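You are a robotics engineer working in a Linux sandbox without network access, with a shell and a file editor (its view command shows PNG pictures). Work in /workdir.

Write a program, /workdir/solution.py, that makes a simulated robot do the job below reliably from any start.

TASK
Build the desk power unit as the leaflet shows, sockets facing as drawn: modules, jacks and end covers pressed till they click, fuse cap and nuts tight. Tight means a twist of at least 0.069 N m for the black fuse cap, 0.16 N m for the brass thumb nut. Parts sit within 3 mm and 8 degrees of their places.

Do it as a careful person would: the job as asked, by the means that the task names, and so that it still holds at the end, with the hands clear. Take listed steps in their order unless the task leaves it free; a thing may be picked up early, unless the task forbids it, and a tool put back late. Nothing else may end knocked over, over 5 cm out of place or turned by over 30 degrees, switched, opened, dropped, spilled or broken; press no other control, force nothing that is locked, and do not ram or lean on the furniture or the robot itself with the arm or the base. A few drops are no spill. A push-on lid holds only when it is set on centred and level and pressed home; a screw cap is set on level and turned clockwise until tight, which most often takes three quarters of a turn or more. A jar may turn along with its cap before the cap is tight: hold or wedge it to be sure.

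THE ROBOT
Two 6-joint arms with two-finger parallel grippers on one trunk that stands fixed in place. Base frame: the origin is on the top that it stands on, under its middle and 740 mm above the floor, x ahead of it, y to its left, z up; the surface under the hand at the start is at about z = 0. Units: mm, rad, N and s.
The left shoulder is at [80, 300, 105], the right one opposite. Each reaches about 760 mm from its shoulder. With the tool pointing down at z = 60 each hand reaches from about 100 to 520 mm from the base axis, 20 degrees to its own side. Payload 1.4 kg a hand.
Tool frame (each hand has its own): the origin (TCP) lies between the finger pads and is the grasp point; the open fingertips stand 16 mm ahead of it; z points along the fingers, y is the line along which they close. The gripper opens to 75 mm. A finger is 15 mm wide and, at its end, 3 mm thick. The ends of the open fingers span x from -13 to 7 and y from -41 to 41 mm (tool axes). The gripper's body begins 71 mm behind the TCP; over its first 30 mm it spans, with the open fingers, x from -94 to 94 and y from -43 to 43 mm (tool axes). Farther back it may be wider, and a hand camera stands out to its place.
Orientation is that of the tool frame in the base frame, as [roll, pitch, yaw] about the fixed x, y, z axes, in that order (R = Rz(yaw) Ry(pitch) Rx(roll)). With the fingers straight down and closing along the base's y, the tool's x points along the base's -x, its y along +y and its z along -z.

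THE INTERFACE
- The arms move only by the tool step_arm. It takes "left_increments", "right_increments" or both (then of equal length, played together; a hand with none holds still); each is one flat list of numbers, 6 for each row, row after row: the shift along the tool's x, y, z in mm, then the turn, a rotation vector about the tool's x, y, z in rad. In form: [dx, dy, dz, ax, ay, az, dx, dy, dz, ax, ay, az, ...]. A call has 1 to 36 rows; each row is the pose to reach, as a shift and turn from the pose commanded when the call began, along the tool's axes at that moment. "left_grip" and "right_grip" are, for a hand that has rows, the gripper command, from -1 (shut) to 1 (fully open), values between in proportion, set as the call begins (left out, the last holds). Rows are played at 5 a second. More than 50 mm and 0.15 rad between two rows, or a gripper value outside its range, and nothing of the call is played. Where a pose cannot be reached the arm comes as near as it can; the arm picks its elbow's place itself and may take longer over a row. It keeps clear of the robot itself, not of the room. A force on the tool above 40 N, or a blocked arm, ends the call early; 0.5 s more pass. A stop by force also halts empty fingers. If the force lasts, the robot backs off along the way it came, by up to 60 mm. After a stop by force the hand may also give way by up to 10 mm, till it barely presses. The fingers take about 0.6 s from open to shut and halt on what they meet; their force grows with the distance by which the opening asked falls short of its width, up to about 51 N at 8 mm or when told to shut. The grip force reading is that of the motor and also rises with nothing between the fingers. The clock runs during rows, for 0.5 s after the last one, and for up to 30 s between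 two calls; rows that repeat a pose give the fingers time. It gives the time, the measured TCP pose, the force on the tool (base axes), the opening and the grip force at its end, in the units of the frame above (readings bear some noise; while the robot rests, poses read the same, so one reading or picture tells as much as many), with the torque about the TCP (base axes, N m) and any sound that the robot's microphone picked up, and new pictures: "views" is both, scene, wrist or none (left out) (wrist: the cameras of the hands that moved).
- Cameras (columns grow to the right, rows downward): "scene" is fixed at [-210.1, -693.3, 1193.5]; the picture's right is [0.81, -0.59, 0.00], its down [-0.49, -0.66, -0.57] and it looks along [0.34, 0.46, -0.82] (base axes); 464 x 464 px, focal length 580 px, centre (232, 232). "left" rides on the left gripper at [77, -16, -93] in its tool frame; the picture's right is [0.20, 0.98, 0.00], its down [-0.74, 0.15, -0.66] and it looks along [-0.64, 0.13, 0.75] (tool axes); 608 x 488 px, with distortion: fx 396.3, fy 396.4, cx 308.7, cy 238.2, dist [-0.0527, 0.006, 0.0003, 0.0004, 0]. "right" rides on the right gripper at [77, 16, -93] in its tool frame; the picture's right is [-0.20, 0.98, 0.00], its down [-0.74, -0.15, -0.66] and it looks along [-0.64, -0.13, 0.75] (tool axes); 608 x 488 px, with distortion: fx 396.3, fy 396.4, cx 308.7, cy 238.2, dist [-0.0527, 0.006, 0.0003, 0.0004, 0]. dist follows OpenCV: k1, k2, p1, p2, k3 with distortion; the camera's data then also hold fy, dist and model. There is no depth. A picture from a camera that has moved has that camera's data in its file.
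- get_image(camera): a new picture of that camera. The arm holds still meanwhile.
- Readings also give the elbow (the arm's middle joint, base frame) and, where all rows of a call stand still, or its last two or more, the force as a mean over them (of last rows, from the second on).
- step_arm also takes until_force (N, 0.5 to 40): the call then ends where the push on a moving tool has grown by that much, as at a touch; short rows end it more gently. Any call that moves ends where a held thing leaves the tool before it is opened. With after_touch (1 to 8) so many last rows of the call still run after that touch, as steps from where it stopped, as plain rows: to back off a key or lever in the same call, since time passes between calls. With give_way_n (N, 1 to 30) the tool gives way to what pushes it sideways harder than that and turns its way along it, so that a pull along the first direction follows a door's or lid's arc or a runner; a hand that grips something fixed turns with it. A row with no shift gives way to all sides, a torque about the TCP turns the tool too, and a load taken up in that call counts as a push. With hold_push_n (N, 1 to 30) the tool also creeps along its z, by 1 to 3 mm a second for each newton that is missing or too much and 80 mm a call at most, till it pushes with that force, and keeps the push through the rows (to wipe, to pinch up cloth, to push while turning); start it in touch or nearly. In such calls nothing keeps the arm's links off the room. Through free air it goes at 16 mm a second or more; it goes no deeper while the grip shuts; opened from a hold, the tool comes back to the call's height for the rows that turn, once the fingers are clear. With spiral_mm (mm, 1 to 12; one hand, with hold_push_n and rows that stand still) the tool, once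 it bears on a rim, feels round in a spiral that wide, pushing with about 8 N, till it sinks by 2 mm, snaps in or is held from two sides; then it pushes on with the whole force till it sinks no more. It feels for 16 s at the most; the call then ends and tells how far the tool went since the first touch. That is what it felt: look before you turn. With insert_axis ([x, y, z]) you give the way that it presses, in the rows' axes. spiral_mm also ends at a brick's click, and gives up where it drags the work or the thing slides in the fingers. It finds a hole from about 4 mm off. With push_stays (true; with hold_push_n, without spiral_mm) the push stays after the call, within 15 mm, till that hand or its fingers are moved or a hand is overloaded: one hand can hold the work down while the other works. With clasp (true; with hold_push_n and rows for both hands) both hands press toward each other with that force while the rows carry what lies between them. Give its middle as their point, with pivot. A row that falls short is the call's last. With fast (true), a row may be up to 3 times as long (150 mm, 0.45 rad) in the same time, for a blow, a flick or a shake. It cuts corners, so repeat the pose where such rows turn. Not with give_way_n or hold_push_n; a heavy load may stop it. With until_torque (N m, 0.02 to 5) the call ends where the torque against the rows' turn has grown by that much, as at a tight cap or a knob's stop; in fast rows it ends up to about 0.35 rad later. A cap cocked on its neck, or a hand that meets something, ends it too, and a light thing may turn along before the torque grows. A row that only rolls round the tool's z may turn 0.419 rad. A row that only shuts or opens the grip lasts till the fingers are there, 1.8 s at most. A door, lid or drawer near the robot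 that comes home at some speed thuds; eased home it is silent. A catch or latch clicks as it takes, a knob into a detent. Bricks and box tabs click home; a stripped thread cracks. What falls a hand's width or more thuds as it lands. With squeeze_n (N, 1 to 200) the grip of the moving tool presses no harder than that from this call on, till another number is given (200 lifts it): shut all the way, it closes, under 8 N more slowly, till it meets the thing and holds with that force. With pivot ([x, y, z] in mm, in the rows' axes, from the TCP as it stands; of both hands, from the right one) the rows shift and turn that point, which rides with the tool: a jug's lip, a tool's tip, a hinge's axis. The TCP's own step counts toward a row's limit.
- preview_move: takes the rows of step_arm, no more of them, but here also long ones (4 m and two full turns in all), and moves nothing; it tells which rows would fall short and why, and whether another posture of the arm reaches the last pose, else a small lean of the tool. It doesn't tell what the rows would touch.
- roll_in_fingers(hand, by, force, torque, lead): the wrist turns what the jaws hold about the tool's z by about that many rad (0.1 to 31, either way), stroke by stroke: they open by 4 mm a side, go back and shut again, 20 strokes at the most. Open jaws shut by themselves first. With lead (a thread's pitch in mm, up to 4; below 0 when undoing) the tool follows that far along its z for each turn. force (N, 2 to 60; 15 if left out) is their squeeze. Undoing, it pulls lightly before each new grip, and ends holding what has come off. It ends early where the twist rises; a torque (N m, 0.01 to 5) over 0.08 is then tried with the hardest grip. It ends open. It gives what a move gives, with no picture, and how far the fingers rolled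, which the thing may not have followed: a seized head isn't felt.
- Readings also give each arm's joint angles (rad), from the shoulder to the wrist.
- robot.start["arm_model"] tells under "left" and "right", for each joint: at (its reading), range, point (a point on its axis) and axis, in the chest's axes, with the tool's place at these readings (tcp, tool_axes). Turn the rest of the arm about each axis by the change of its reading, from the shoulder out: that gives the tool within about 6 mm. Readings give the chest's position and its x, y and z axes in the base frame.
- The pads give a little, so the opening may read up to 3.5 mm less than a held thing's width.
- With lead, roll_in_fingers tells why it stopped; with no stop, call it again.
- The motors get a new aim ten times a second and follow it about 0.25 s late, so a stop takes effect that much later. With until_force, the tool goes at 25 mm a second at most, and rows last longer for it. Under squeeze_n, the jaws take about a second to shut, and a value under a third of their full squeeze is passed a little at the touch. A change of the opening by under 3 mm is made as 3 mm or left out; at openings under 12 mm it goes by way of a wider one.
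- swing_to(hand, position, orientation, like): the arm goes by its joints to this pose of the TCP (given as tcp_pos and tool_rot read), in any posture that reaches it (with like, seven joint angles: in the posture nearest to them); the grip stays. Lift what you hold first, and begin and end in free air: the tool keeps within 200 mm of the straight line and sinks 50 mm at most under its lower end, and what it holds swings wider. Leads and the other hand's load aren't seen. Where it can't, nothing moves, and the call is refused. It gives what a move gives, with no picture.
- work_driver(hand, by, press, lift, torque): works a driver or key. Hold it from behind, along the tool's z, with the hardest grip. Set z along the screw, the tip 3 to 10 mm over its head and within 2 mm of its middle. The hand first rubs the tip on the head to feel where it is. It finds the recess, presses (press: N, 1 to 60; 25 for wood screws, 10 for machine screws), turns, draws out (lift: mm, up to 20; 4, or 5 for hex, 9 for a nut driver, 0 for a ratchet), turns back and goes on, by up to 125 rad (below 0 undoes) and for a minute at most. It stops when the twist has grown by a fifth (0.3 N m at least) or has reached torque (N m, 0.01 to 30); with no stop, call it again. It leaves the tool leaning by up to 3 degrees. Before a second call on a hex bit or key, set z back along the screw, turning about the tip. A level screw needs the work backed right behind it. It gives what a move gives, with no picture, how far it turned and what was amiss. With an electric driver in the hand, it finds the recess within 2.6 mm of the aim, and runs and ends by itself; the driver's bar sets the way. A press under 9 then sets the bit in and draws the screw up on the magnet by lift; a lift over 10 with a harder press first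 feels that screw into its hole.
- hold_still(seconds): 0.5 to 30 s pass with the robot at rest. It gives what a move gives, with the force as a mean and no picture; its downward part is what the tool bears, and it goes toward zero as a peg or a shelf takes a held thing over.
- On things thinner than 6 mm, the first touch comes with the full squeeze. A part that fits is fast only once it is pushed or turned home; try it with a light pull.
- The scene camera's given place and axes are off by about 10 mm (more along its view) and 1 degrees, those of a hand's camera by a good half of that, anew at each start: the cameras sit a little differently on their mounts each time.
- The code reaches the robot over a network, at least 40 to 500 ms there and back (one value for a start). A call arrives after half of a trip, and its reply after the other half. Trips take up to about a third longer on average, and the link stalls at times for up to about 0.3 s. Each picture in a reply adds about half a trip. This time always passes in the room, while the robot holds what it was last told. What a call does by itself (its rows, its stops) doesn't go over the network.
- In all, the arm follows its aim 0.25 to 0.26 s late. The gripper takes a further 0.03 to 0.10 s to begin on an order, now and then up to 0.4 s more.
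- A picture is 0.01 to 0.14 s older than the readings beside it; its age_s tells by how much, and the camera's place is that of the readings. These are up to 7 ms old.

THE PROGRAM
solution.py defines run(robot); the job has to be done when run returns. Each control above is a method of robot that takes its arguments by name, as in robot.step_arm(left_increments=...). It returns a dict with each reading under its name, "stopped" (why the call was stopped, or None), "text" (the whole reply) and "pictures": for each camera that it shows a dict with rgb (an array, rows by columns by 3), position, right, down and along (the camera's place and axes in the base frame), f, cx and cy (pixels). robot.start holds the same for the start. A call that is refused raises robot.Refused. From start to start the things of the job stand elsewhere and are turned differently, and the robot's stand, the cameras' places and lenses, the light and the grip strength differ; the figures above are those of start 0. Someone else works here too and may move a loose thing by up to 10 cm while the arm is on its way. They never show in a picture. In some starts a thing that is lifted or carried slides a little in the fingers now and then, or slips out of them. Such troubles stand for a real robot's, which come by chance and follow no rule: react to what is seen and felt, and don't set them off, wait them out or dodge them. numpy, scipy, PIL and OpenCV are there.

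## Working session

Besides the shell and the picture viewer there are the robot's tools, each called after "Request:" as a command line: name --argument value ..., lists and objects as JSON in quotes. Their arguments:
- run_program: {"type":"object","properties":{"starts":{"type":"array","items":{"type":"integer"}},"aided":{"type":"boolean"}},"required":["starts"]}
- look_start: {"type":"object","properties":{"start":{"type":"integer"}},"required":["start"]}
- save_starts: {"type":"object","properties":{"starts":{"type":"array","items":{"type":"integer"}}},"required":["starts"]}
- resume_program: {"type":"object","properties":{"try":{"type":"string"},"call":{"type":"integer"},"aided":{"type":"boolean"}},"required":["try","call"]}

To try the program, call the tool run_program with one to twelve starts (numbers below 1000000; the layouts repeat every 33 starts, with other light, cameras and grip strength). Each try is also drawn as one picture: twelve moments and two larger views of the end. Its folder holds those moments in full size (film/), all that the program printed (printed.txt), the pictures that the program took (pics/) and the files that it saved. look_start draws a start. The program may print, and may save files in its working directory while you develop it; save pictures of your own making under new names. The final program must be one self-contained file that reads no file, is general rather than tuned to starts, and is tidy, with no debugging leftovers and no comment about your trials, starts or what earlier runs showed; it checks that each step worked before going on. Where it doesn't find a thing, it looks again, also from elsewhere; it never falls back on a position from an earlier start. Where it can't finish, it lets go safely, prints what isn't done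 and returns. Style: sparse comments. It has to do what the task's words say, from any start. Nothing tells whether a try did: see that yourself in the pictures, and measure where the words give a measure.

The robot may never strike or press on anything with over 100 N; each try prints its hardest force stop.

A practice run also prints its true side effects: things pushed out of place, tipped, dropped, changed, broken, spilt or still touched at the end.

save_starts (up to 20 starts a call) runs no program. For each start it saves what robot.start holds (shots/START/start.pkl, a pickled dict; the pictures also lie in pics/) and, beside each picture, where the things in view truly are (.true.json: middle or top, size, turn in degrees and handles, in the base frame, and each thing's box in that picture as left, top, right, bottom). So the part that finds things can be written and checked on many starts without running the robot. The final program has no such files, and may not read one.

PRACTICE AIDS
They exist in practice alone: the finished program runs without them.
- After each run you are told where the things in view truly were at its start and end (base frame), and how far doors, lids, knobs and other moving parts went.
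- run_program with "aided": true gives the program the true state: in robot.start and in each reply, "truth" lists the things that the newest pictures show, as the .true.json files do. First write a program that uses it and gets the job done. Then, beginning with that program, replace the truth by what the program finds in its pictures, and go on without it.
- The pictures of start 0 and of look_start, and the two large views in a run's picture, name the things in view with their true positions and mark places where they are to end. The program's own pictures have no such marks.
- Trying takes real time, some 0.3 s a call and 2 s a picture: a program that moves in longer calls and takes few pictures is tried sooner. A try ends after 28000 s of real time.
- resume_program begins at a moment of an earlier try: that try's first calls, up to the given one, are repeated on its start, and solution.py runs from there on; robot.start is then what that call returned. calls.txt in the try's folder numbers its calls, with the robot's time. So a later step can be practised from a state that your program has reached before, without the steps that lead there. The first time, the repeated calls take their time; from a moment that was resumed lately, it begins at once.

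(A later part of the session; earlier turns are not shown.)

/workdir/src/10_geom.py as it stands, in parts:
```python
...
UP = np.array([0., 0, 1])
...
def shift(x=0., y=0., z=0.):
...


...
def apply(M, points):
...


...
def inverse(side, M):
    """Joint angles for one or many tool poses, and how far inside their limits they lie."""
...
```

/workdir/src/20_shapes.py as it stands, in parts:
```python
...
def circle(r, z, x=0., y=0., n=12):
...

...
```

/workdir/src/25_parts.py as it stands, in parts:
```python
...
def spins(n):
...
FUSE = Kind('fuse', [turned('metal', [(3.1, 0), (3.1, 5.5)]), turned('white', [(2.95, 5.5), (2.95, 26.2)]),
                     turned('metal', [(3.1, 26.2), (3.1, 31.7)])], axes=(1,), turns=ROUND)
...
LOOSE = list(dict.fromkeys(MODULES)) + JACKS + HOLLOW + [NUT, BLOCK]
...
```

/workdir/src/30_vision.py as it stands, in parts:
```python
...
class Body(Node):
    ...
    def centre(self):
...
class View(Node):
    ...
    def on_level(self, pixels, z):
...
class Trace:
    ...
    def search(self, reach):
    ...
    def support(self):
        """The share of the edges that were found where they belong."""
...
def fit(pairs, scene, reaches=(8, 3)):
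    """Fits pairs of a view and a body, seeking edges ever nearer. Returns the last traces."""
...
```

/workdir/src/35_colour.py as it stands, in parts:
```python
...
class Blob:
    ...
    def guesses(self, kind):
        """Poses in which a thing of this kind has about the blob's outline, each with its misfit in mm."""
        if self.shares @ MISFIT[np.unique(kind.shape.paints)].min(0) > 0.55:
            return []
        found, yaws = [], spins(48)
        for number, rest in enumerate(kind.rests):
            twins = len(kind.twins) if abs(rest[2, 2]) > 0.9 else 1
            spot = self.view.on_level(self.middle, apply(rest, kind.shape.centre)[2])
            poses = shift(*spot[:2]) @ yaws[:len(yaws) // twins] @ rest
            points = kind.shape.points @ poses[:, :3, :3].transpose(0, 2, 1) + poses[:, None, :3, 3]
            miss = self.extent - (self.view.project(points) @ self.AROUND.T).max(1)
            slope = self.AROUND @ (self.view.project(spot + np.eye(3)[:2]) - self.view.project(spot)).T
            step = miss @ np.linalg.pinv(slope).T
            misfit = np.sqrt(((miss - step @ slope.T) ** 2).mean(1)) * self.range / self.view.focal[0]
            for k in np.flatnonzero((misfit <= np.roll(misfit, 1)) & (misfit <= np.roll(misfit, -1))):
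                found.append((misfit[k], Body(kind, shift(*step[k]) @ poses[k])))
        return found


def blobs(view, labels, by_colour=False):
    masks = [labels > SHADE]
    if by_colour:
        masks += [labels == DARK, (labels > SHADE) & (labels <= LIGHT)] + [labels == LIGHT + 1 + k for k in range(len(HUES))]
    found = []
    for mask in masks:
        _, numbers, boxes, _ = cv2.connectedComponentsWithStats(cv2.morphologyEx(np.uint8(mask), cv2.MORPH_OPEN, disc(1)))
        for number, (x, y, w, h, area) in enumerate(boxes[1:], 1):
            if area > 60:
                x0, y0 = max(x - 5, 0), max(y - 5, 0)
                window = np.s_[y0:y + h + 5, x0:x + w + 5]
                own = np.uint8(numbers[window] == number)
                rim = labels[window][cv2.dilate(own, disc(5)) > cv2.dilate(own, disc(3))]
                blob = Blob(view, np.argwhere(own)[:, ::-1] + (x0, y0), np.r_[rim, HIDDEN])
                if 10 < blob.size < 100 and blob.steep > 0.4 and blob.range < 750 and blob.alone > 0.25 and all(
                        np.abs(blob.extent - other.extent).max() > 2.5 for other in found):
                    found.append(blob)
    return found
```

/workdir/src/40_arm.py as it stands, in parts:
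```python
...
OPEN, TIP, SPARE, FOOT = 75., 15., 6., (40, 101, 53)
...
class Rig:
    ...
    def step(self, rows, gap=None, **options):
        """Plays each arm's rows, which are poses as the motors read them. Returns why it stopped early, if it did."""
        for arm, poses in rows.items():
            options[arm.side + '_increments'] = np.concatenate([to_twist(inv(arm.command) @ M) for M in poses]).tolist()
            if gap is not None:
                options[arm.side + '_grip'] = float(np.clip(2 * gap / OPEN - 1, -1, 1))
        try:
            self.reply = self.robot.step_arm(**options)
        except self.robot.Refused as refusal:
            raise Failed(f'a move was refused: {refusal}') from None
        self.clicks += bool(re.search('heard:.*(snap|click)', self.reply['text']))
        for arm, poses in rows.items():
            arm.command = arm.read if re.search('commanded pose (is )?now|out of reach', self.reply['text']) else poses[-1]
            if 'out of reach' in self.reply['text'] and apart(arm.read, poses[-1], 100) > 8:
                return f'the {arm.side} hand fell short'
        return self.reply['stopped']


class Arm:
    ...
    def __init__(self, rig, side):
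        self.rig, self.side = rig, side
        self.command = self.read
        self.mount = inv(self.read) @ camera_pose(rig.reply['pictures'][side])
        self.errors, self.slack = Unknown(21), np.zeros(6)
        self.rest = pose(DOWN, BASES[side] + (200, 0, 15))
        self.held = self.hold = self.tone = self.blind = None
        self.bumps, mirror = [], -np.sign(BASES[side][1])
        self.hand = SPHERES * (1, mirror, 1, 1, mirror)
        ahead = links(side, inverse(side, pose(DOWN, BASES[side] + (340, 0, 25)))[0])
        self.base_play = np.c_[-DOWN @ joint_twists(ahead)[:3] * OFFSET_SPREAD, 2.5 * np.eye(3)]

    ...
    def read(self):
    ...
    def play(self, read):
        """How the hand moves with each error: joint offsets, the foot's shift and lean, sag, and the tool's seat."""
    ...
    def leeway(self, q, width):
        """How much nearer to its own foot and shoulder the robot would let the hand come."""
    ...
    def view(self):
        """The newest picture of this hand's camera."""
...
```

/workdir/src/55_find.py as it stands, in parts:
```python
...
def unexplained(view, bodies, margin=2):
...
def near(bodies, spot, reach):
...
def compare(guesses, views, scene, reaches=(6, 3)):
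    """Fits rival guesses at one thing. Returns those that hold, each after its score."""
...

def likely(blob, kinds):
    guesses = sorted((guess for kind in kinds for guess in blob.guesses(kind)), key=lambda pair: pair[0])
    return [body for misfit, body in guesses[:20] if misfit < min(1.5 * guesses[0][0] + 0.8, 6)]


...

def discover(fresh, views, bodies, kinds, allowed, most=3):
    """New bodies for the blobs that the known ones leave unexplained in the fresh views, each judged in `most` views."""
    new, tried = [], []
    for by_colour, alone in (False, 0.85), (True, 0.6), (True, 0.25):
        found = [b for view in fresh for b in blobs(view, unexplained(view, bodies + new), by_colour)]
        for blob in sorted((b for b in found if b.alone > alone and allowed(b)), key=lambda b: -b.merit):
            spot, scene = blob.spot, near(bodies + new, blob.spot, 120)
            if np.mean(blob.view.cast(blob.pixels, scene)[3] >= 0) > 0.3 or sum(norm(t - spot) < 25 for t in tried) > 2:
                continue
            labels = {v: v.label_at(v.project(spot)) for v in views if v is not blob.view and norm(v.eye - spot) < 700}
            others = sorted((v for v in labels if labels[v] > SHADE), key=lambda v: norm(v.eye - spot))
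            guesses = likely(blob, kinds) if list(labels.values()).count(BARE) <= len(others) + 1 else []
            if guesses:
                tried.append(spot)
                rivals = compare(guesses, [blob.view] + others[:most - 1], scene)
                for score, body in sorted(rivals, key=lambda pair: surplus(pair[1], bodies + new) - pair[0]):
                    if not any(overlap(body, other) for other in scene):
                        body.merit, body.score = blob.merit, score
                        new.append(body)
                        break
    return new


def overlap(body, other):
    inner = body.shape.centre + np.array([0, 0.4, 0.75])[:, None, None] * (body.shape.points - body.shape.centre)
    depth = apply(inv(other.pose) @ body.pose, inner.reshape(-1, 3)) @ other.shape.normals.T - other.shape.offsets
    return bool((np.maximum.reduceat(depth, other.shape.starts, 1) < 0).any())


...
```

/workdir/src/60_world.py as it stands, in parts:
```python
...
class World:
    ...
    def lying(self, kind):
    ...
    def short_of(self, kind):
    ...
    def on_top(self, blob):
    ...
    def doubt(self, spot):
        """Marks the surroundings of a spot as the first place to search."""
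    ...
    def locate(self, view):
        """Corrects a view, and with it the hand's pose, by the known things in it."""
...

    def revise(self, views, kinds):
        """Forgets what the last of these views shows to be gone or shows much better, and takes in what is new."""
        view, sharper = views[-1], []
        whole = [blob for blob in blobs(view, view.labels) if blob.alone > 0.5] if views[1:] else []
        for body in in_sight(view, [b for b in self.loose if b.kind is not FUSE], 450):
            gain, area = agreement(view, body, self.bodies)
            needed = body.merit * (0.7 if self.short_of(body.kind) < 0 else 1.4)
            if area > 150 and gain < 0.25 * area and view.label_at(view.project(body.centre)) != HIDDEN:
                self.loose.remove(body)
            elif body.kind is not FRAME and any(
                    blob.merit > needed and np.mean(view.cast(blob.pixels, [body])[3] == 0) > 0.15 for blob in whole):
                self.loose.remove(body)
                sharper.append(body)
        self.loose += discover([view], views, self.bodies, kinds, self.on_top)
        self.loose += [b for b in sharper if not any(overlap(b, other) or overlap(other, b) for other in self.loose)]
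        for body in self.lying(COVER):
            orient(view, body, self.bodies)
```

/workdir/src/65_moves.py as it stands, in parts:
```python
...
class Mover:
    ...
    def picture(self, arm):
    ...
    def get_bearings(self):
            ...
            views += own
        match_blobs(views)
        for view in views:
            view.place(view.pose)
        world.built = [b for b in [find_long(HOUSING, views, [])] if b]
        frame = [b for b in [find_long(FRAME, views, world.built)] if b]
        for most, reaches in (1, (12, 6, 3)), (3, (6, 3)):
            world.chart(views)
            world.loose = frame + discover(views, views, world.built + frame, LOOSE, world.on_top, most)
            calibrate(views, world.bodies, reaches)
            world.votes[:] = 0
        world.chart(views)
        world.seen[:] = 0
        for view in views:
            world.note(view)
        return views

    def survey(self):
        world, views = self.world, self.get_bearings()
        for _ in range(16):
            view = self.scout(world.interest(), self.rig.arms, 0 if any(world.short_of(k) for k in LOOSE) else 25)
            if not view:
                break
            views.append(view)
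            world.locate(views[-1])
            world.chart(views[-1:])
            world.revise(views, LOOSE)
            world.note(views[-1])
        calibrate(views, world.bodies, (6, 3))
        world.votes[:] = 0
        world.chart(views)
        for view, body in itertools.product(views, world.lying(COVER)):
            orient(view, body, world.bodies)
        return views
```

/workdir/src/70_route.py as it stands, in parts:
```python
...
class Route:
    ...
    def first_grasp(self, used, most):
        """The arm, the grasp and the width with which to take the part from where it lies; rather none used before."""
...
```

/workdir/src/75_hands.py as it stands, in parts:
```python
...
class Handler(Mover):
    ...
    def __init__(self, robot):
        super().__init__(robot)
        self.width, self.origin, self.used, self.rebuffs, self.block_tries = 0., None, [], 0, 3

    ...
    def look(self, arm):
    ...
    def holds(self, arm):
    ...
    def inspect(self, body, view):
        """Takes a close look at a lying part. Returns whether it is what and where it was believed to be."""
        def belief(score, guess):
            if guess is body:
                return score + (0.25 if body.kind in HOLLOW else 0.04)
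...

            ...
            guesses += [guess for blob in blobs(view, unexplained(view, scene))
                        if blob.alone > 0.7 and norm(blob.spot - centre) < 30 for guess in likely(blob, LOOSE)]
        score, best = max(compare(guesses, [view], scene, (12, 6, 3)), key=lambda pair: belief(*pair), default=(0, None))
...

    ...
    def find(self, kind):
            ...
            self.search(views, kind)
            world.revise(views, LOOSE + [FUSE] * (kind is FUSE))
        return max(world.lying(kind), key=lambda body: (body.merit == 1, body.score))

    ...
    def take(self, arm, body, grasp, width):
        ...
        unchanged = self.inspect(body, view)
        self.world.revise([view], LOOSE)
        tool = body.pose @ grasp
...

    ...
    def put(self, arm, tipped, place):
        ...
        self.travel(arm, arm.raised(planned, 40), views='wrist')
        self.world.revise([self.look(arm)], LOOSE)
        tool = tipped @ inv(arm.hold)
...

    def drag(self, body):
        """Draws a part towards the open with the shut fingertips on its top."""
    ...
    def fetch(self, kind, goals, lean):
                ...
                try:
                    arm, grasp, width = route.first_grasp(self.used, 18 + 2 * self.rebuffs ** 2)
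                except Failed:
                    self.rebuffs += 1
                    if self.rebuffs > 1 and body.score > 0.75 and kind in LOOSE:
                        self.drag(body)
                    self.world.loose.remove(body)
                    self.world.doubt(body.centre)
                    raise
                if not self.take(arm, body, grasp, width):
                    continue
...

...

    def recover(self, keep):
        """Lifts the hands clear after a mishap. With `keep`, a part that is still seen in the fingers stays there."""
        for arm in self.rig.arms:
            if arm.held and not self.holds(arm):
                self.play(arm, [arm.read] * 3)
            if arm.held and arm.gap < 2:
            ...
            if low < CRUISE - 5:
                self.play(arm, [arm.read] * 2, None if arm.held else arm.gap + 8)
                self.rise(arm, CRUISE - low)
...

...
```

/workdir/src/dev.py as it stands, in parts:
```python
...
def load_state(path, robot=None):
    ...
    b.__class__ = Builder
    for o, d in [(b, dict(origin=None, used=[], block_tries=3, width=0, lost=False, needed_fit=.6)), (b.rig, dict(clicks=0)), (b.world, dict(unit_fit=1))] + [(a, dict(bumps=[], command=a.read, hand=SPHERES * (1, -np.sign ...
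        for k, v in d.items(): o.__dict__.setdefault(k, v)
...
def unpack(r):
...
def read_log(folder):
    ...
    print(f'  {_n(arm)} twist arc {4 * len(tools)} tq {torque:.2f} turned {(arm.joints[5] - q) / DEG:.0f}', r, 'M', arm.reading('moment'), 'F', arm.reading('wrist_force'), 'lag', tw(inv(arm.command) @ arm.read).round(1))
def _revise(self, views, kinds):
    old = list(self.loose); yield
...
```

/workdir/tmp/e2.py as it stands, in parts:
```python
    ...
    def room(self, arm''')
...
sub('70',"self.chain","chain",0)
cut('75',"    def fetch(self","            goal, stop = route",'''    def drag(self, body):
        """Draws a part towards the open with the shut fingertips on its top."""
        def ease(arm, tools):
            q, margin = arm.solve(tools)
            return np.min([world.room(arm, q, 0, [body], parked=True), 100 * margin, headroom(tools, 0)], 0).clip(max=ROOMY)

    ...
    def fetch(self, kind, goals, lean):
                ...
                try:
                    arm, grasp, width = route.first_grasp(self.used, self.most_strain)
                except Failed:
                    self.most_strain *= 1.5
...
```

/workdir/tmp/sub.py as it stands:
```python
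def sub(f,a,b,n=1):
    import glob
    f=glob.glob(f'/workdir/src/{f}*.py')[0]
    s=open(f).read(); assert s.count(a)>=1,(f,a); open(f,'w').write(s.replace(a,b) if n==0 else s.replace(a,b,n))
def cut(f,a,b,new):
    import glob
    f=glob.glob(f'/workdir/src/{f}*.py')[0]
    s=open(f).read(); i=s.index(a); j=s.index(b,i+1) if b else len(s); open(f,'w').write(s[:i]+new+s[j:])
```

```bash
cd /workdir/tmp; cat > ed.py <<'E'
from sub import *
sub('35','def blobs(view, labels, by_colour=False):','def blobs(view, labels, by_colour=False, least=10):')
sub('35','if area > 60:','if area > 0.6 * least ** 2:')
sub('35','if 10 < blob.size < 100','if least < blob.size < 100')
sub('35','for number, rest in enumerate(kind.rests):','for rest in kind.rests:')
sub('55','def likely(blob, kinds):\n    guesses = sorted((guess for kind in kinds for','def likely(blob):\n    guesses = sorted((guess for kind in LOOSE for')
sub('55','def discover(fresh, views, bodies, kinds, allowed, most=3):','def discover(fresh, views, bodies, allowed, most=3):')
sub('55','likely(blob, kinds) if','likely(blob) if')
sub('55','def overlap(body, other):','''def find_fuse(view, bodies, allowed):
    """The fuse mirrors the top, so only specks of it may stand out. Tries it on each speck, standing and lying."""
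    rests, found = [FUSE.rests[0], *spins(24)[:12] @ FUSE.rests[1]], []
    for blob in blobs(view, unexplained(view, bodies, 4), least=3):
        if blob.size < 18 and blob.alone > 0.6 and blob.range < 420 and allowed(blob):
            scene = near(bodies, blob.spot, 120)
            guesses = [Body(FUSE, shift(*(view.on_level(blob.middle, point[2]) - point)[:2]) @ rest)
                       for rest in rests for point in apply(rest, np.outer((4, 16, 28), UP))]
            found += [pair for pair in compare(guesses, [view], scene) if not any(overlap(pair[1], b) for b in scene)]
    return [body for _, body in sorted(found, key=lambda pair: -pair[0])[:1]]


def overlap(body, other):''')
sub('60','def revise(self, views, kinds):','def revise(self, views):')
sub('60','self.bodies, kinds, self.on_top)','self.bodies, self.on_top)')
sub('60','needed = body.merit * (0.7 if self.short_of(body.kind) < 0 else 1.4)','needed = 0.7 * min(body.merit, 1 / 350) if self.short_of(body.kind) < 0 else 1.4 * body.merit')
sub('65','world.built + frame, LOOSE, world.on_top','world.built + frame, world.on_top')
sub('65','world.revise(views, LOOSE)','world.revise(views)')
sub('75','likely(blob, LOOSE)','likely(blob)')
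sub('75','            world.revise(views, LOOSE + [FUSE] * (kind is FUSE))\n','''            world.revise(views)
            if kind is FUSE:
                world.loose += find_fuse(views[-1], world.bodies, world.on_top)
''')
sub('75','revise([view], LOOSE)','revise([view])')
sub('75','revise([self.look(arm)], LOOSE)','revise([self.look(arm)])')
sub('dev','def _revise(self, views, kinds):','def _revise(self, views):')
E
python3 ed.py; cd ..; cat > tmp/c4.py <<'E'
import os; os.environ['QUIET']='1'
exec(open('/workdir/tmp/lib.py').read())
for run in sys.argv[1:]:
  cks=sorted(int(f.split('_')[-1][:-4]) for f in glob.glob(f'/workdir/runs/{run}/ck_*'))
  for n,name,kw,r in read_log('/workdir/runs/'+run)[1:]:
    if not r['pictures'] or not [c for c in cks if c<n]: continue
    b=load_state(f'/workdir/runs/{run}/ck_{max(c for c in cks if c<n)}.pkl'); w=b.world; b.rig.reply=unpack(r); a=[a for a in b.rig.arms if a.side in r['pictures']][0]; a.slack=np.zeros(6)
    if a.gap>2: continue
    w.loose=[x for x in w.loose if x.kind is not FUSE]
    v=b.picture(a); w.locate(v); t=time.time()
    B=[bl for bl in blobs(v,unexplained(v,w.bodies,4),least=3) if bl.size<18 and bl.alone>.6 and bl.range<420 and w.on_top(bl)]
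    F=find_fuse(v,w.bodies,w.on_top); t=time.time()-t
    print(run[:3],n,len(B),f'{t:.1f}s',[(f.centre.round(),round(support(fit([(v,f)],w.bodies,(3,))),2)) for f in F])
E
python3 tmp/c4.py 039_start300 038_start302 036_start286 035_start286
```

```text
039 1001 2 0.9s [(array([141., -62.,  16.]), np.float64(0.92))]
039 1003 0 0.0s []
039 1004 2 0.8s [(array([141., -61.,  16.]), np.float64(0.82))]
039 1005 2 0.9s [(array([141., -62.,  16.]), np.float64(0.87))]
039 1006 1 0.4s [(array([141., -61.,  16.]), np.float64(0.74))]
039 1007 0 0.0s []
039 1008 0 0.0s []
039 1009 1 0.4s [(array([140., -63.,  16.]), np.float64(0.75))]
039 1010 0 0.0s []
039 1011 0 0.0s []
039 1012 0 0.0s []
039 1013 0 0.0s []
039 1014 0 0.0s []
038 1001 0 0.0s []
038 1002 0 0.0s []
038 1003 0 0.0s []
038 1004 0 0.0s []
038 1005 0 0.0s []
038 1006 0 0.0s []
038 1007 0 0.0s []
038 1008 0 0.0s []
038 1009 0 0.0s []
038 1010 0 0.0s []
038 1011 0 0.0s []
038 1012 0 0.0s []
035 390 1 0.4s [(array([ 162., -157.,    3.]), np.float64(0.85))]
```

```bash
cd /workdir/tmp; cat > ed.py <<'E'
from sub import *
cut('75','                try:\n                    arm, grasp, width = route','            goal, stop = route','''                try:
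                    arm, grasp, width = route.first_grasp(self.used, 18 + 2 * self.rebuffs ** 2)
                    if not self.take(arm, body, grasp, width):
                        continue
                except Failed:
                    if body in self.world.loose:
                        self.rebuff(body)
                    raise
''')
sub('75','    def fetch(self','''    def rebuff(self, body):
        """After a vain try at a part it is looked for afresh; after several it is first drawn into the open."""
        self.rebuffs += 1
        self.world.loose.remove(body)
        self.world.doubt(body.centre)
        if self.rebuffs > 1 and body.score > 0.75 and body.kind in LOOSE:
            self.recover(keep=False)
            self.drag(body)

    def fetch(self''')
sub('75','self.block_tries = 0., None, [], 0, 3','self.block_tries = 0., None, [], 0, 6')
sub('75','self.play(arm, [arm.read] * 2, None if arm.held else arm.gap + 8)','self.play(arm, [arm.read] * 2, arm.gap + 8 if arm.shut and not arm.held else None)')
sub('75','world.room(arm, q, 0, [body], parked=True)','world.room(arm, q, -SPARE, [body], parked=True)')
sub('40',"np.clip(2 * gap / OPEN - 1, -1, 1))\n","np.clip(2 * gap / OPEN - 1, -1, 1))\n                arm.shut = gap == 0\n")
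sub('40',"self.bumps, mirror = [], -np.sign","self.bumps, self.shut, mirror = [], False, -np.sign")
sub('dev',"dict(bumps=[], ","dict(bumps=[], shut=True, ")
E
python3 ed.py; cd ..; ./mk x8; echo '/workdir/runs/037_start315/ck_473.pkl' > tmp/resume.txt; echo 13 > tmp/last.txt
```

```text
(no output)
```

Request:
resume_program --try "037_start315" --call 473

```text
start 315: the program ran to its end; ended at 1307 s after 37 calls; force stops 0; side effects: none; picture: runs/040_start315/film.png
truly, at the start (base frame, mm): cartridge fuse middle [459.0, -430.0, 21.0], turned -95.0 degrees; fascia frame middle [403.0, -148.0, 9.0], turned -87.0 degrees; black switch module middle [128.0, -15.0, 11.0], turned 117.0 degrees; yellow fuse module middle [287.0, 195.0, 23.0], turned -93.0 degrees; white socket module middle [253.0, 265.0, 20.0], turned -61.0 degrees; white socket module middle [235.0, 139.0, 20.0], turned -85.0 degrees; red socket module middle [493.0, -54.0, 20.0], turned 13.0 degrees; grey charger module middle [275.0, 385.0, 11.0], turned -50.0 degrees; black data module middle [232.0, -471.0, 20.0], turned -96.0 degrees; blue number module middle [601.0, -425.0, 11.0], turned 92.0 degrees; blue data jack middle [82.0, -467.0, 7.0], turned 97.0 degrees; green data jack middle [144.0, -454.0, 7.0], turned 8.0 degrees; orange data jack middle [488.0, -330.0, 7.0], turned -130.0 degrees; purple data jack middle [120.0, -363.0, 7.0], turned -144.0 degrees; black fuse cap middle [364.0, -504.0, 10.0], turned -101.0 degrees; brass thumb nut middle [551.0, -609.0, 7.0], turned -26.0 degrees
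truly, at the end (base frame, mm): fascia frame middle [403.0, -148.0, 9.0], turned -87.0 degrees; black switch module middle [284.0, 17.0, 28.0], turned -91.0 degrees; yellow fuse module middle [284.0, -6.0, 29.0], turned -90.0 degrees; white socket module middle [284.0, -84.0, 26.0], turned -90.0 degrees; white socket module middle [284.0, -129.0, 26.0], turned -89.0 degrees; white socket module middle [284.0, -39.0, 26.0], turned -90.0 degrees; red socket module middle [284.0, -174.0, 26.0], turned -90.0 degrees; grey charger module middle [284.0, -208.0, 26.0], turned 89.0 degrees; black data module middle [284.0, -264.0, 26.0], turned -90.0 degrees; blue number module middle [284.0, -321.0, 26.0], turned 90.0 degrees; blue data jack middle [284.0, -233.0, 42.0], turned 92.0 degrees; green data jack middle [284.0, -254.0, 42.0], turned -90.0 degrees; orange data jack middle [284.0, -275.0, 42.0], turned -90.0 degrees; purple data jack middle [120.0, -363.0, 7.0], turned -144.0 degrees; black fuse cap middle [364.0, -504.0, 10.0], turned -101.0 degrees; brass thumb nut middle [551.0, -609.0, 7.0], turned -26.0 degrees
```

```bash
cd /workdir; cut -c1-190 runs/040_start315/trace.txt | grep -v "travel\|look" | head -60
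```

```text
resume /workdir/runs/037_start315/ck_473.pkl 1.0
#### STEP 12 purple jack
 take purple jack at [ 118. -364.    7.] up 0.0 right tilt 30 w 17 cost 5.4 via [[152.0, -553.0], [160.0, -540.0]]
  474 inspect purple jack True [ 0.    0.03 -0.    0.13 -0.   -0.  ] purple jack 1.34
   [475] right hand out of reach, approached as far as the arm can: row 5 (row 5: the arm would meet the robot's body; short by 3.0 mm and 0.0 rad)
trying again: the right hand fell short
  477 glide [ 168.3 -390.   102.7] miss [-0.3  1.1 -2.1] [ 0.1 -0.1 -0.5] F [-1.7, 0.9, -1.0]
  480 REVISE +purple jack[ 118. -361.    7.]
 take purple jack at [ 118. -361.    7.] up 0.0 right tilt 30 w 17 cost 6.1 via [[152.0, -553.0], [160.0, -540.0]]
  482 inspect purple jack True [ 0.   -0.03  0.01 -0.07  0.    0.  ] purple jack 1.18
   [483] right hand out of reach, approached as far as the arm can: row 5 (row 5: the arm would meet the robot's body; short by 7.0 mm and 0.0 rad)
   [485] right hand out of reach, approached as far as the arm can: row 1 (row 1: the arm would meet the robot's body; short by 3.0 mm and 0.0 rad)
trying again: the right hand fell short
   [487] right hand out of reach, approached as far as the arm can: row 1 (row 1: the arm would meet the robot's body; short by 7.0 mm and 0.0 rad)
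trying again: the right hand fell short
   [489] right hand out of reach, approached as far as the arm can: row 1 (row 1: the arm would meet the robot's body; short by 7.0 mm and 0.0 rad)
trying again: the right hand fell short
   [491] right hand out of reach, approached as far as the arm can: row 1 (row 1: the arm would meet the robot's body; short by 6.0 mm and 0.0 rad)
trying again: the right hand fell short
   [493] right hand out of reach, approached as far as the arm can: row 1 (row 1: the arm would meet the robot's body; short by 7.0 mm and 0.0 rad)
trying again: the right hand fell short
   [495] right hand out of reach, approached as far as the arm can: row 1 (row 1: the arm would meet the robot's body; short by 6.0 mm and 0.0 rad)
trying again: the right hand fell short
   [497] right hand out of reach, approached as far as the arm can: row 1 (row 1: the arm would meet the robot's body; short by 7.0 mm and 0.0 rad)
trying again: the right hand fell short
   [499] right hand out of reach, approached as far as the arm can: row 1 (row 1: the arm would meet the robot's body; short by 6.0 mm and 0.0 rad)
trying again: the right hand fell short
   [501] right hand out of reach, approached as far as the arm can: row 1 (row 1: the arm would meet the robot's body; short by 6.0 mm and 0.0 rad)
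trying again: the right hand fell short
   [503] right hand out of reach, approached as far as the arm can: row 1 (row 1: the arm would meet the robot's body; short by 6.0 mm and 0.0 rad)
trying again: the right hand fell short
   [505] right hand out of reach, approached as far as the arm can: row 1 (row 1: the arm would meet the robot's body; short by 7.0 mm and 0.0 rad)
GIVING UP the right hand fell short
   [507] right hand out of reach, approached as far as the arm can: row 1 (row 1: the arm would meet the robot's body; short by 6.0 mm and 0.0 rad)
   [509] right hand out of reach, approached as far as the arm can: row 1 (row 1: the arm would meet the robot's body; short by 6.0 mm and 0.0 rad)
END built 12 t=1307.0
```

```bash
cd /workdir/tmp; grep -n "def circle" -A4 ../src/20_shapes.py; cat > ed.py <<'E'
from sub import *
sub('75','''        for arm in self.rig.arms:
            if arm.held and not self.holds(arm):
''','''        text = self.rig.reply['text']
        for arm in self.rig.arms:
            if re.search(arm.side + " hand out of reach.*robot's body", text):
                self.back_off(arm)
            if arm.held and not self.holds(arm):
''')
sub('75','    def recover(self','''    def back_off(self, arm):
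        """Frees a hand that the robot has halted next to its own foot or shoulder."""
        reads = np.array([shift(*move) @ arm.read for move in circle(12, 8, n=12)])
        self.play(arm, [reads[np.argmax(arm.leeway(inverse(arm.side, reads)[0], arm.gap))]] * 2)

    def recover(self''')
E
python3 ed.py; cd ..; ./mk x8
```

```text
15:def circle(r, z, x=0., y=0., n=12):
16-    a = np.arange(n) * 2 * np.pi / n
17-    r = r * (1 + (np.pi / n) ** 2 / 3)
18-    return np.c_[x + r * np.cos(a), y + r * np.sin(a), np.full(n, float(z))]
19-
```

Request:
resume_program --try "037_start315" --call 473

```text
start 315: the program ran to its end; ended at 1382 s after 51 calls; force stops 0; side effects: none; picture: runs/041_start315/film.png
truly, at the start (base frame, mm): cartridge fuse middle [459.0, -430.0, 21.0], turned -95.0 degrees; fascia frame middle [403.0, -148.0, 9.0], turned -87.0 degrees; black switch module middle [128.0, -15.0, 11.0], turned 117.0 degrees; yellow fuse module middle [287.0, 195.0, 23.0], turned -93.0 degrees; white socket module middle [253.0, 265.0, 20.0], turned -61.0 degrees; white socket module middle [235.0, 139.0, 20.0], turned -85.0 degrees; red socket module middle [493.0, -54.0, 20.0], turned 13.0 degrees; grey charger module middle [275.0, 385.0, 11.0], turned -50.0 degrees; black data module middle [232.0, -471.0, 20.0], turned -96.0 degrees; blue number module middle [601.0, -425.0, 11.0], turned 92.0 degrees; blue data jack middle [82.0, -467.0, 7.0], turned 97.0 degrees; green data jack middle [144.0, -454.0, 7.0], turned 8.0 degrees; orange data jack middle [488.0, -330.0, 7.0], turned -130.0 degrees; purple data jack middle [120.0, -363.0, 7.0], turned -144.0 degrees; black fuse cap middle [364.0, -504.0, 10.0], turned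 -101.0 degrees; brass thumb nut middle [551.0, -609.0, 7.0], turned -26.0 degrees
truly, at the end (base frame, mm): fascia frame middle [403.0, -148.0, 9.0], turned -87.0 degrees; black switch module middle [284.0, 17.0, 28.0], turned -91.0 degrees; yellow fuse module middle [284.0, -6.0, 29.0], turned -90.0 degrees; white socket module middle [284.0, -84.0, 26.0], turned -90.0 degrees; white socket module middle [284.0, -129.0, 26.0], turned -89.0 degrees; white socket module middle [284.0, -39.0, 26.0], turned -90.0 degrees; red socket module middle [284.0, -174.0, 26.0], turned -90.0 degrees; grey charger module middle [284.0, -208.0, 26.0], turned 89.0 degrees; black data module middle [284.0, -264.0, 26.0], turned -90.0 degrees; blue number module middle [284.0, -321.0, 26.0], turned 90.0 degrees; blue data jack middle [284.0, -233.0, 42.0], turned 92.0 degrees; green data jack middle [284.0, -254.0, 42.0], turned -90.0 degrees; orange data jack middle [284.0, -275.0, 42.0], turned -90.0 degrees; purple data jack middle [284.0, -296.0, 42.0], turned 88.0 degrees; black fuse cap middle [364.0, -504.0, 10.0], turned -101.0 degrees; brass thumb nut middle [551.0, -609.0, 7.0], turned -26.0 degrees
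```

```bash
cd /workdir; cut -c1-190 runs/041_start315/trace.txt | grep -v "travel\|look\|sight\|load" | head -50
```

```text
resume /workdir/runs/037_start315/ck_473.pkl 1.0
#### STEP 12 purple jack
 take purple jack at [ 118. -364.    7.] up 0.0 right tilt 30 w 17 cost 5.4 via [[152.0, -553.0], [160.0, -540.0]]
  474 inspect purple jack True [ 0.    0.03 -0.01  0.2   0.   -0.  ] purple jack 1.31
   [475] right hand out of reach, approached as far as the arm can: row 5 (row 5: the arm would meet the robot's body; short by 3.0 mm and 0.0 rad)
trying again: the right hand fell short
  478 glide [ 172.1 -391.5  104.6] miss [-2.3  0.4 -0.7] [ 0.3 -0.4 -0.7] F [-1.8, 1.2, -1.0]
  481 REVISE +purple jack[ 118. -361.    7.]
 take purple jack at [ 118. -361.    7.] up 0.0 right tilt 30 w 17 cost 5.9 via [[152.0, -553.0], [160.0, -540.0]]
  483 inspect purple jack True [ 0.   -0.02  0.01 -0.1   0.    0.  ] purple jack 1.19
   [484] right hand out of reach, approached as far as the arm can: row 5 (row 5: the arm would meet the robot's body; short by 6.0 mm and 0.0 rad)
  487 glide [ 170.  -388.4  103.9] miss [ 1.4  1.4 -0.8] [ 0.5 -0.4 -0.5] F [-1.9, 0.0, -0.8]
 DRAG purple jack [ 118. -361.    7.]
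  489 glide [ 178.4 -340.8   24. ] miss [-1.1  1.1 -0.4] [-0.3 -0.   0.4] F [-1.0, -0.3, 0.5]
  490 glide [ 201.9 -348.1   68.5] miss [-0.1  0.9 -0.5] [-0.1  0.1  0.2] F [-0.8, -0.9, -3.3]
trying again: the right hand fell short
  492 glide [ 217.7 -352.3  103.9] miss [-0.6  0.9 -1.6] [-0.3  0.   0.1] F [-1.3, 0.2, -1.8]
  493 REVISE +purple jack[ 145. -361.    8.]
 take purple jack at [ 145. -361.    8.] up 0.0 right tilt 35 w 15 cost 4.1 via [[160.0, -540.0]]
  494 inspect purple jack True [-0.01  0.   -0.    0.    0.03 -0.  ] purple jack 1.19
  495 glide [ 151.5 -348.7   21.9] miss [-0.2  0.3 -0.4] [-0.3  0.1  0.1] F [0.5, -1.0, 2.2]
  496 wait (5, 0) {'squeeze_n': 30} moved [ 0.1  0.3 -0.5] gap 13.8 28.2 F [-0.1, 0.0, -0.7]
  497 glide [ 173.5 -359.2   65.1] miss [-0.2  0.9 -1.3] [ 0.1 -0.1 -0.3] F [-0.6, 0.1, -1.0]
 put [ 160. -540.    0.] up 1.0 tipped 8 tilt -48
  499 glide [ 165.8 -528.8   33.3] miss [-0.6  0.6  2. ] [-0.   0.2  0.3] F [0.8, 4.8, 9.6]
  501 glide [ 165.  -526.6   75.1] miss [-0.1  1.  -2.1] [-0.1 -0.1 -0.1] F [0.5, -0.2, -1.2]
 take purple jack at [ 159. -539.   16.] up 1.0 right tilt 0 w 17 cost 0.1 via []
  502 inspect purple jack True [ 0.  -0.   0.   0.   0.   0.1] purple jack 1.21
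  503 glide [ 158.4 -538.    28.3] miss [-1.7  0.5  0.3] [-0.  -0.2  0. ] F [0.0, -0.8, 1.2]
  504 glide [ 159.7 -537.7   27.2] miss [-0.4  0.9 -0.8] [ 0.1 -0.1  0.1] F [-1.6, 1.9, -0.1]
  505 glide [ 160.  -537.8   27.4] miss [-0.1  0.8 -0.6] [ 0.1 -0.1  0.3] F [-1.0, 1.2, 0.2]
  506 wait (5, 0) {'squeeze_n': 30} moved [ 0.5 -0.8  0.3] gap 15.9 26.7 F [0.2, 1.1, -0.2]
  507 glide [ 161.4 -539.1   70.6] miss [ 0.9 -0.5 -2.1] [ 0.  0. -0.] F [-1.7, 0.8, -1.3]
  509 glide [ 283.2 -294.4   75.4] miss [ 1.   0.3 -0.8] [-0.1 -0.1  0.1] F [0.0, 0.2, 0.1]
  510 glide [ 281.8 -294.4   73.9] miss [-0.4  0.4 -0.8] [ 0.1 -0.1  0. ] F [1.7, -0.3, 0.9]
  511 glide [ 281.8 -294.6   73.8] miss [-0.4  0.2 -0.9] [ 0.1 -0.1  0. ] F [0.6, -0.1, -0.3]
  512 glide [ 282.4 -295.1   74.5] miss [ 0.3 -0.3 -0.2] [ 0.1 -0.2 -0. ] F [-1.8, 0.9, -1.1]
  513 glide [ 282.4 -295.    69.2] miss [ 0.2 -0.2  0.5] [-0.1  0.1  0.1] F [-0.7, 0.0, 0.8]
  514 glide [ 282.6 -294.5   65.9] miss [0.5 0.3 0.7] [-0.1  0.1  0.1] F [-0.9, -0.4, 1.2]
  515 wait () {'views': 'wrist'} moved [0. 0. 0.] gap 15.9 26.7 F [-0.8, -1.2, 0.8]
  516 glide [ 282.9 -295.7   64.2] miss [ 0.6 -0.8  1. ] [-0.1  0.4 -0. ] F [-0.5, -0.2, 0.8]
  518 glide [ 285.1 -297.2   89. ] miss [ 0.7 -1.   0.3] [-0.1 -0.  -0.1] F [1.5, 0.9, -1.2]
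  518 HEIGHT purple jack 1.5 sup 0.96 slack [ 0.9  0.3 -0.   0.3 -0.  -0.1] unit 0.92 [ 281.9 -151.5  -90.1]
  519 HEIGHT purple jack 1.7 sup 0.97 slack [ 0.  -0.6 -0.7 -0.5  0.4  0.1] unit 0.94 [ 281.9 -151.3  -90.1]
  520 glide [ 282.9 -294.1   77. ] miss [1.  0.2 1.3] [-0.3  0.1  0.1] F [-0.3, 0.2, 1.7]
   [521] heard: snap
  521 wait (12,) {'hold_push_n': 30, 'insert_axis': [-0.005101313769440673, -0.0022404510282078593, 0.9999844783680477]} moved [-2.9 -0.8 -7.1] gap 9.9 1.2 F [-1.1, 6.5, 34.6]
  522 glide [ 282.5 -294.6   93.8] miss [ 0.7 -0.3  4.2] [-0.6  0.1 -0. ] F [0.1, -0.1, -0.4]
  522 HEIGHT purple jack 0.6 sup 0.98 slack [-0.2 -0.5 -0.9 -0.4  0.4 -0.1] unit 0.92 [ 281.9 -151.3  -90.1]
== checkpoint 522 step 12 t=1378.5 cpu=17 mem=150
```

```bash
cd /workdir; cat tmp/drops.py | head -30; for r in runs/0{2[0-9],30,32}_*; do n=$(grep -c "held thing\|not in the fingers" $r/trace.txt); s=$(grep -c "^#### STEP" $r/trace.txt); echo -n "$(basename $r):$n/$s "; done
```

```text
exec(open('/workdir/tmp/lib.py').read())
for d in sorted(glob.glob('/workdir/runs/'+sys.argv[1])):
    if not os.path.exists(d+'/trace.txt') or 'held thing left' not in open(d+'/trace.txt').read(): continue
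    L=read_log(d)
    for i,(n,name,kw,r) in enumerate(L):
        if 'held thing left' in r['text']:
            s='left' if 'left_increments' in kw else 'right'
            g=max(j for j in range(i+1) if 'squeeze_n' in L[j][2] or j==0)
            print(d[-12:],n,s,re.search(r'row (\d+)',r['text'])[1],'of',len(kw[s+'_increments'])//6,'calls since grip',i-g,'dt %.1f'%(r['time_s']-L[g][3]['time_s']),'from',np.round(L[g][3][s+'_tcp_pos']),'at',np.round(r[s+'_tcp_pos']),'gap',r[s+'_finger_gap'],'thud'*('thud' in r['text']))
020_start0:/ 021_start11:3/4 022_start11:0/0 023_start11:2/1 024_start11:0/3 025_start101:2/20 025_start104:3/15 025_start108:0/11 025_start116:2/20 025_start127:0/20 025_start132:0/20 026_start202:6/20 026_start207:1/20 026_start210:1/20 026_start214:0/1 026_start216:0/9 026_start228:2/20 027_start216:0/0 028_start216:0/1 029_start238:0/20 029_start239:0/20 029_start241:0/20 029_start245:0/20 029_start247:2/20 029_start251:0/20 030_start265:0/20 030_start267:3/15 030_start270:4/18 030_start275:2/20 030_start277:0/20 030_start279:2/9 030_start283:0/20 030_start285:0/20 032_start286:0/20 032_start287:0/20 032_start288:0/20 032_start289:6/18 032_start290:0/20 032_start291:2/20 032_start293:0/20 032_start295:0/20 032_start296:0/20 032_start303:0/20 grep: runs/020_start0/trace.txt: No such file or directory
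grep: runs/020_start0/trace.txt: No such file or directory
```

```bash
cd /workdir; for r in runs/0{25,26,29,30,32}_*; do awk -v R=$(basename $r) '/^#### STEP/{s=$0} /^ take/{t=$0} /^ put/{t=t " PUT"} /heard:.*thud|held thing left/{if($0!~/trying/){print R, s, "|", substr(t,1,60), "|", substr($0,1,110); getline; getline; k=1}} /REVISE \+|REVISE.* \+/{if(k){print "      ", substr($0,1,120);k=0}}' $r/trace.txt; done | sed 's/  */ /g; s/#### STEP//' | head -50
```

```text
025_start101  18 end cover | take end cover at [476. 471. 9.] up -0.0 left tilt -45 w | [636] stopped in row 1 (left hand): the held thing left the tool; the commanded pose is now the measured on
 649 REVISE +end cover[274. 415. 9.]
025_start104  9 blue jack | take blue jack at [ 230. -309. 7.] up 0.0 right tilt -15 | [217] stopped in row 9 (right hand): the held thing left the tool; the commanded pose is now the measured o
 220 REVISE +blue jack[ 199. -488. 7.]
025_start116  9 blue jack | take blue jack at [ 341. -418. 7.] up 0.0 right tilt -45 | [268] heard: thud | stopped in row 6 (right hand): the held thing left the tool; the commanded pose is now 
 269 REVISE -fuse cap[ 614. -300. 10.] +blue jack[ 385. -372. 8.]
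026_start202  2 white socket | take white socket at [453. 356. 20.] up 1.0 left tilt 0 w | [92] head pan, tilt: [0.298, 0.948] | stopped in row 5 (left hand): the held thing left the tool; the comma
 138 REVISE +white socket[453. 367. 20.]
026_start202  18 end cover | take end cover at [468. 601. 9.] up 0.0 left tilt -45 w 5 | [673] head pan, tilt: [0.298, 0.948] | stopped in row 26 (left hand): the held thing left the tool; the com
 711 REVISE +switch module[294. 628. 22.]
026_start202  19 end cover | take end cover at [285. 641. 9.] up 0.0 left tilt 0 w 58 | [719] head pan, tilt: [0.298, 0.948] | stopped in row 6 (left hand): the held thing left the tool; the comm
 727 REVISE +end cover[280. 546. 9.]
026_start228  8 number module | take number module at [ 164. -286. 11.] up 0.1 right tilt | [233] stopped in row 5 (right hand): the held thing left the tool; the commanded pose is now the measured o
 235 REVISE +number module[ 220. -283. 22.]
029_start247  18 end cover | take end cover at [472. 588. 9.] up 0.0 left tilt -30 w 3 | [655] stopped in row 18 (left hand): the held thing left the tool; the commanded pose is now the measured o
 663 REVISE -fuse cap[441. 377. 10.] +fuse cap[203. 485. 10.]
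030_start267  14 fuse cap | take fuse cap at [140. -60. 10.] up 1.0 left tilt 0 w 21 c | [471] stopped in row 34 (left hand): the held thing left the tool; the commanded pose is now the measured o
 498 REVISE -end cover[450. 516. 19.] +end cover[450. 516. 19.]
030_start270  2 white socket | take white socket at [271. 290. 20.] up 1.0 left tilt 0 w | [105] stopped in row 7 (left hand): the held thing left the tool; the commanded pose is now the measured on
 135 REVISE +white socket[289. 151. 22.]
030_start270  3 white socket | take white socket at [289. 151. 22.] up 0.1 left tilt 26 w | [141] stopped in row 6 (left hand): the held thing left the tool; the commanded pose is now the measured on
 148 REVISE +fuse cap[153. 546. 10.]
030_start275  0 switch module | take switch module at [182. 231. 11.] up 0.1 left tilt 11 | [31] stopped in row 6 (left hand): the held thing left the tool; the commanded pose is now the measured one
 53 REVISE +switch module[ 123. -114. 11.]
030_start279  8 number module | take number module at [ 180. -180. 11.] up 0.1 right tilt | [224] heard: thud | stopped in row 25 (right hand): the held thing left the tool; the commanded pose is now
 228 REVISE +number module[30. 85. 20.]
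032_start289  8 number module | take number module at [141. 80. 11.] up 0.1 left tilt -48 | [232] heard: thud | stopped in row 4 (left hand): the held thing left the tool; the commanded pose is now t
 235 REVISE +blue jack[ -5. 675. 7.]
032_start289  11 orange jack | take orange jack at [120. 121. 16.] up 1.0 left tilt 0 w 1 | [374] stopped in row 4 (left hand): the held thing left the tool; the commanded pose is now the measured on
 376 REVISE +orange jack[133. 113. 7.]
032_start289  17 thumb nut | take thumb nut at [358. 422. 7.] up 1.0 left tilt 0 w 25 | [737] stopped in row 4 (left hand): the held thing left the tool; the commanded pose is now the measured on
 739 REVISE +thumb nut[382. 413. 7.]
032_start291  10 green jack | take green jack at [496. 29. 7.] up 0.0 left tilt -45 w | [314] heard: thud | stopped in row 17 (left hand): the held thing left the tool; the commanded pose is now 
 316 REVISE +green jack[458. 450. 7.]
```

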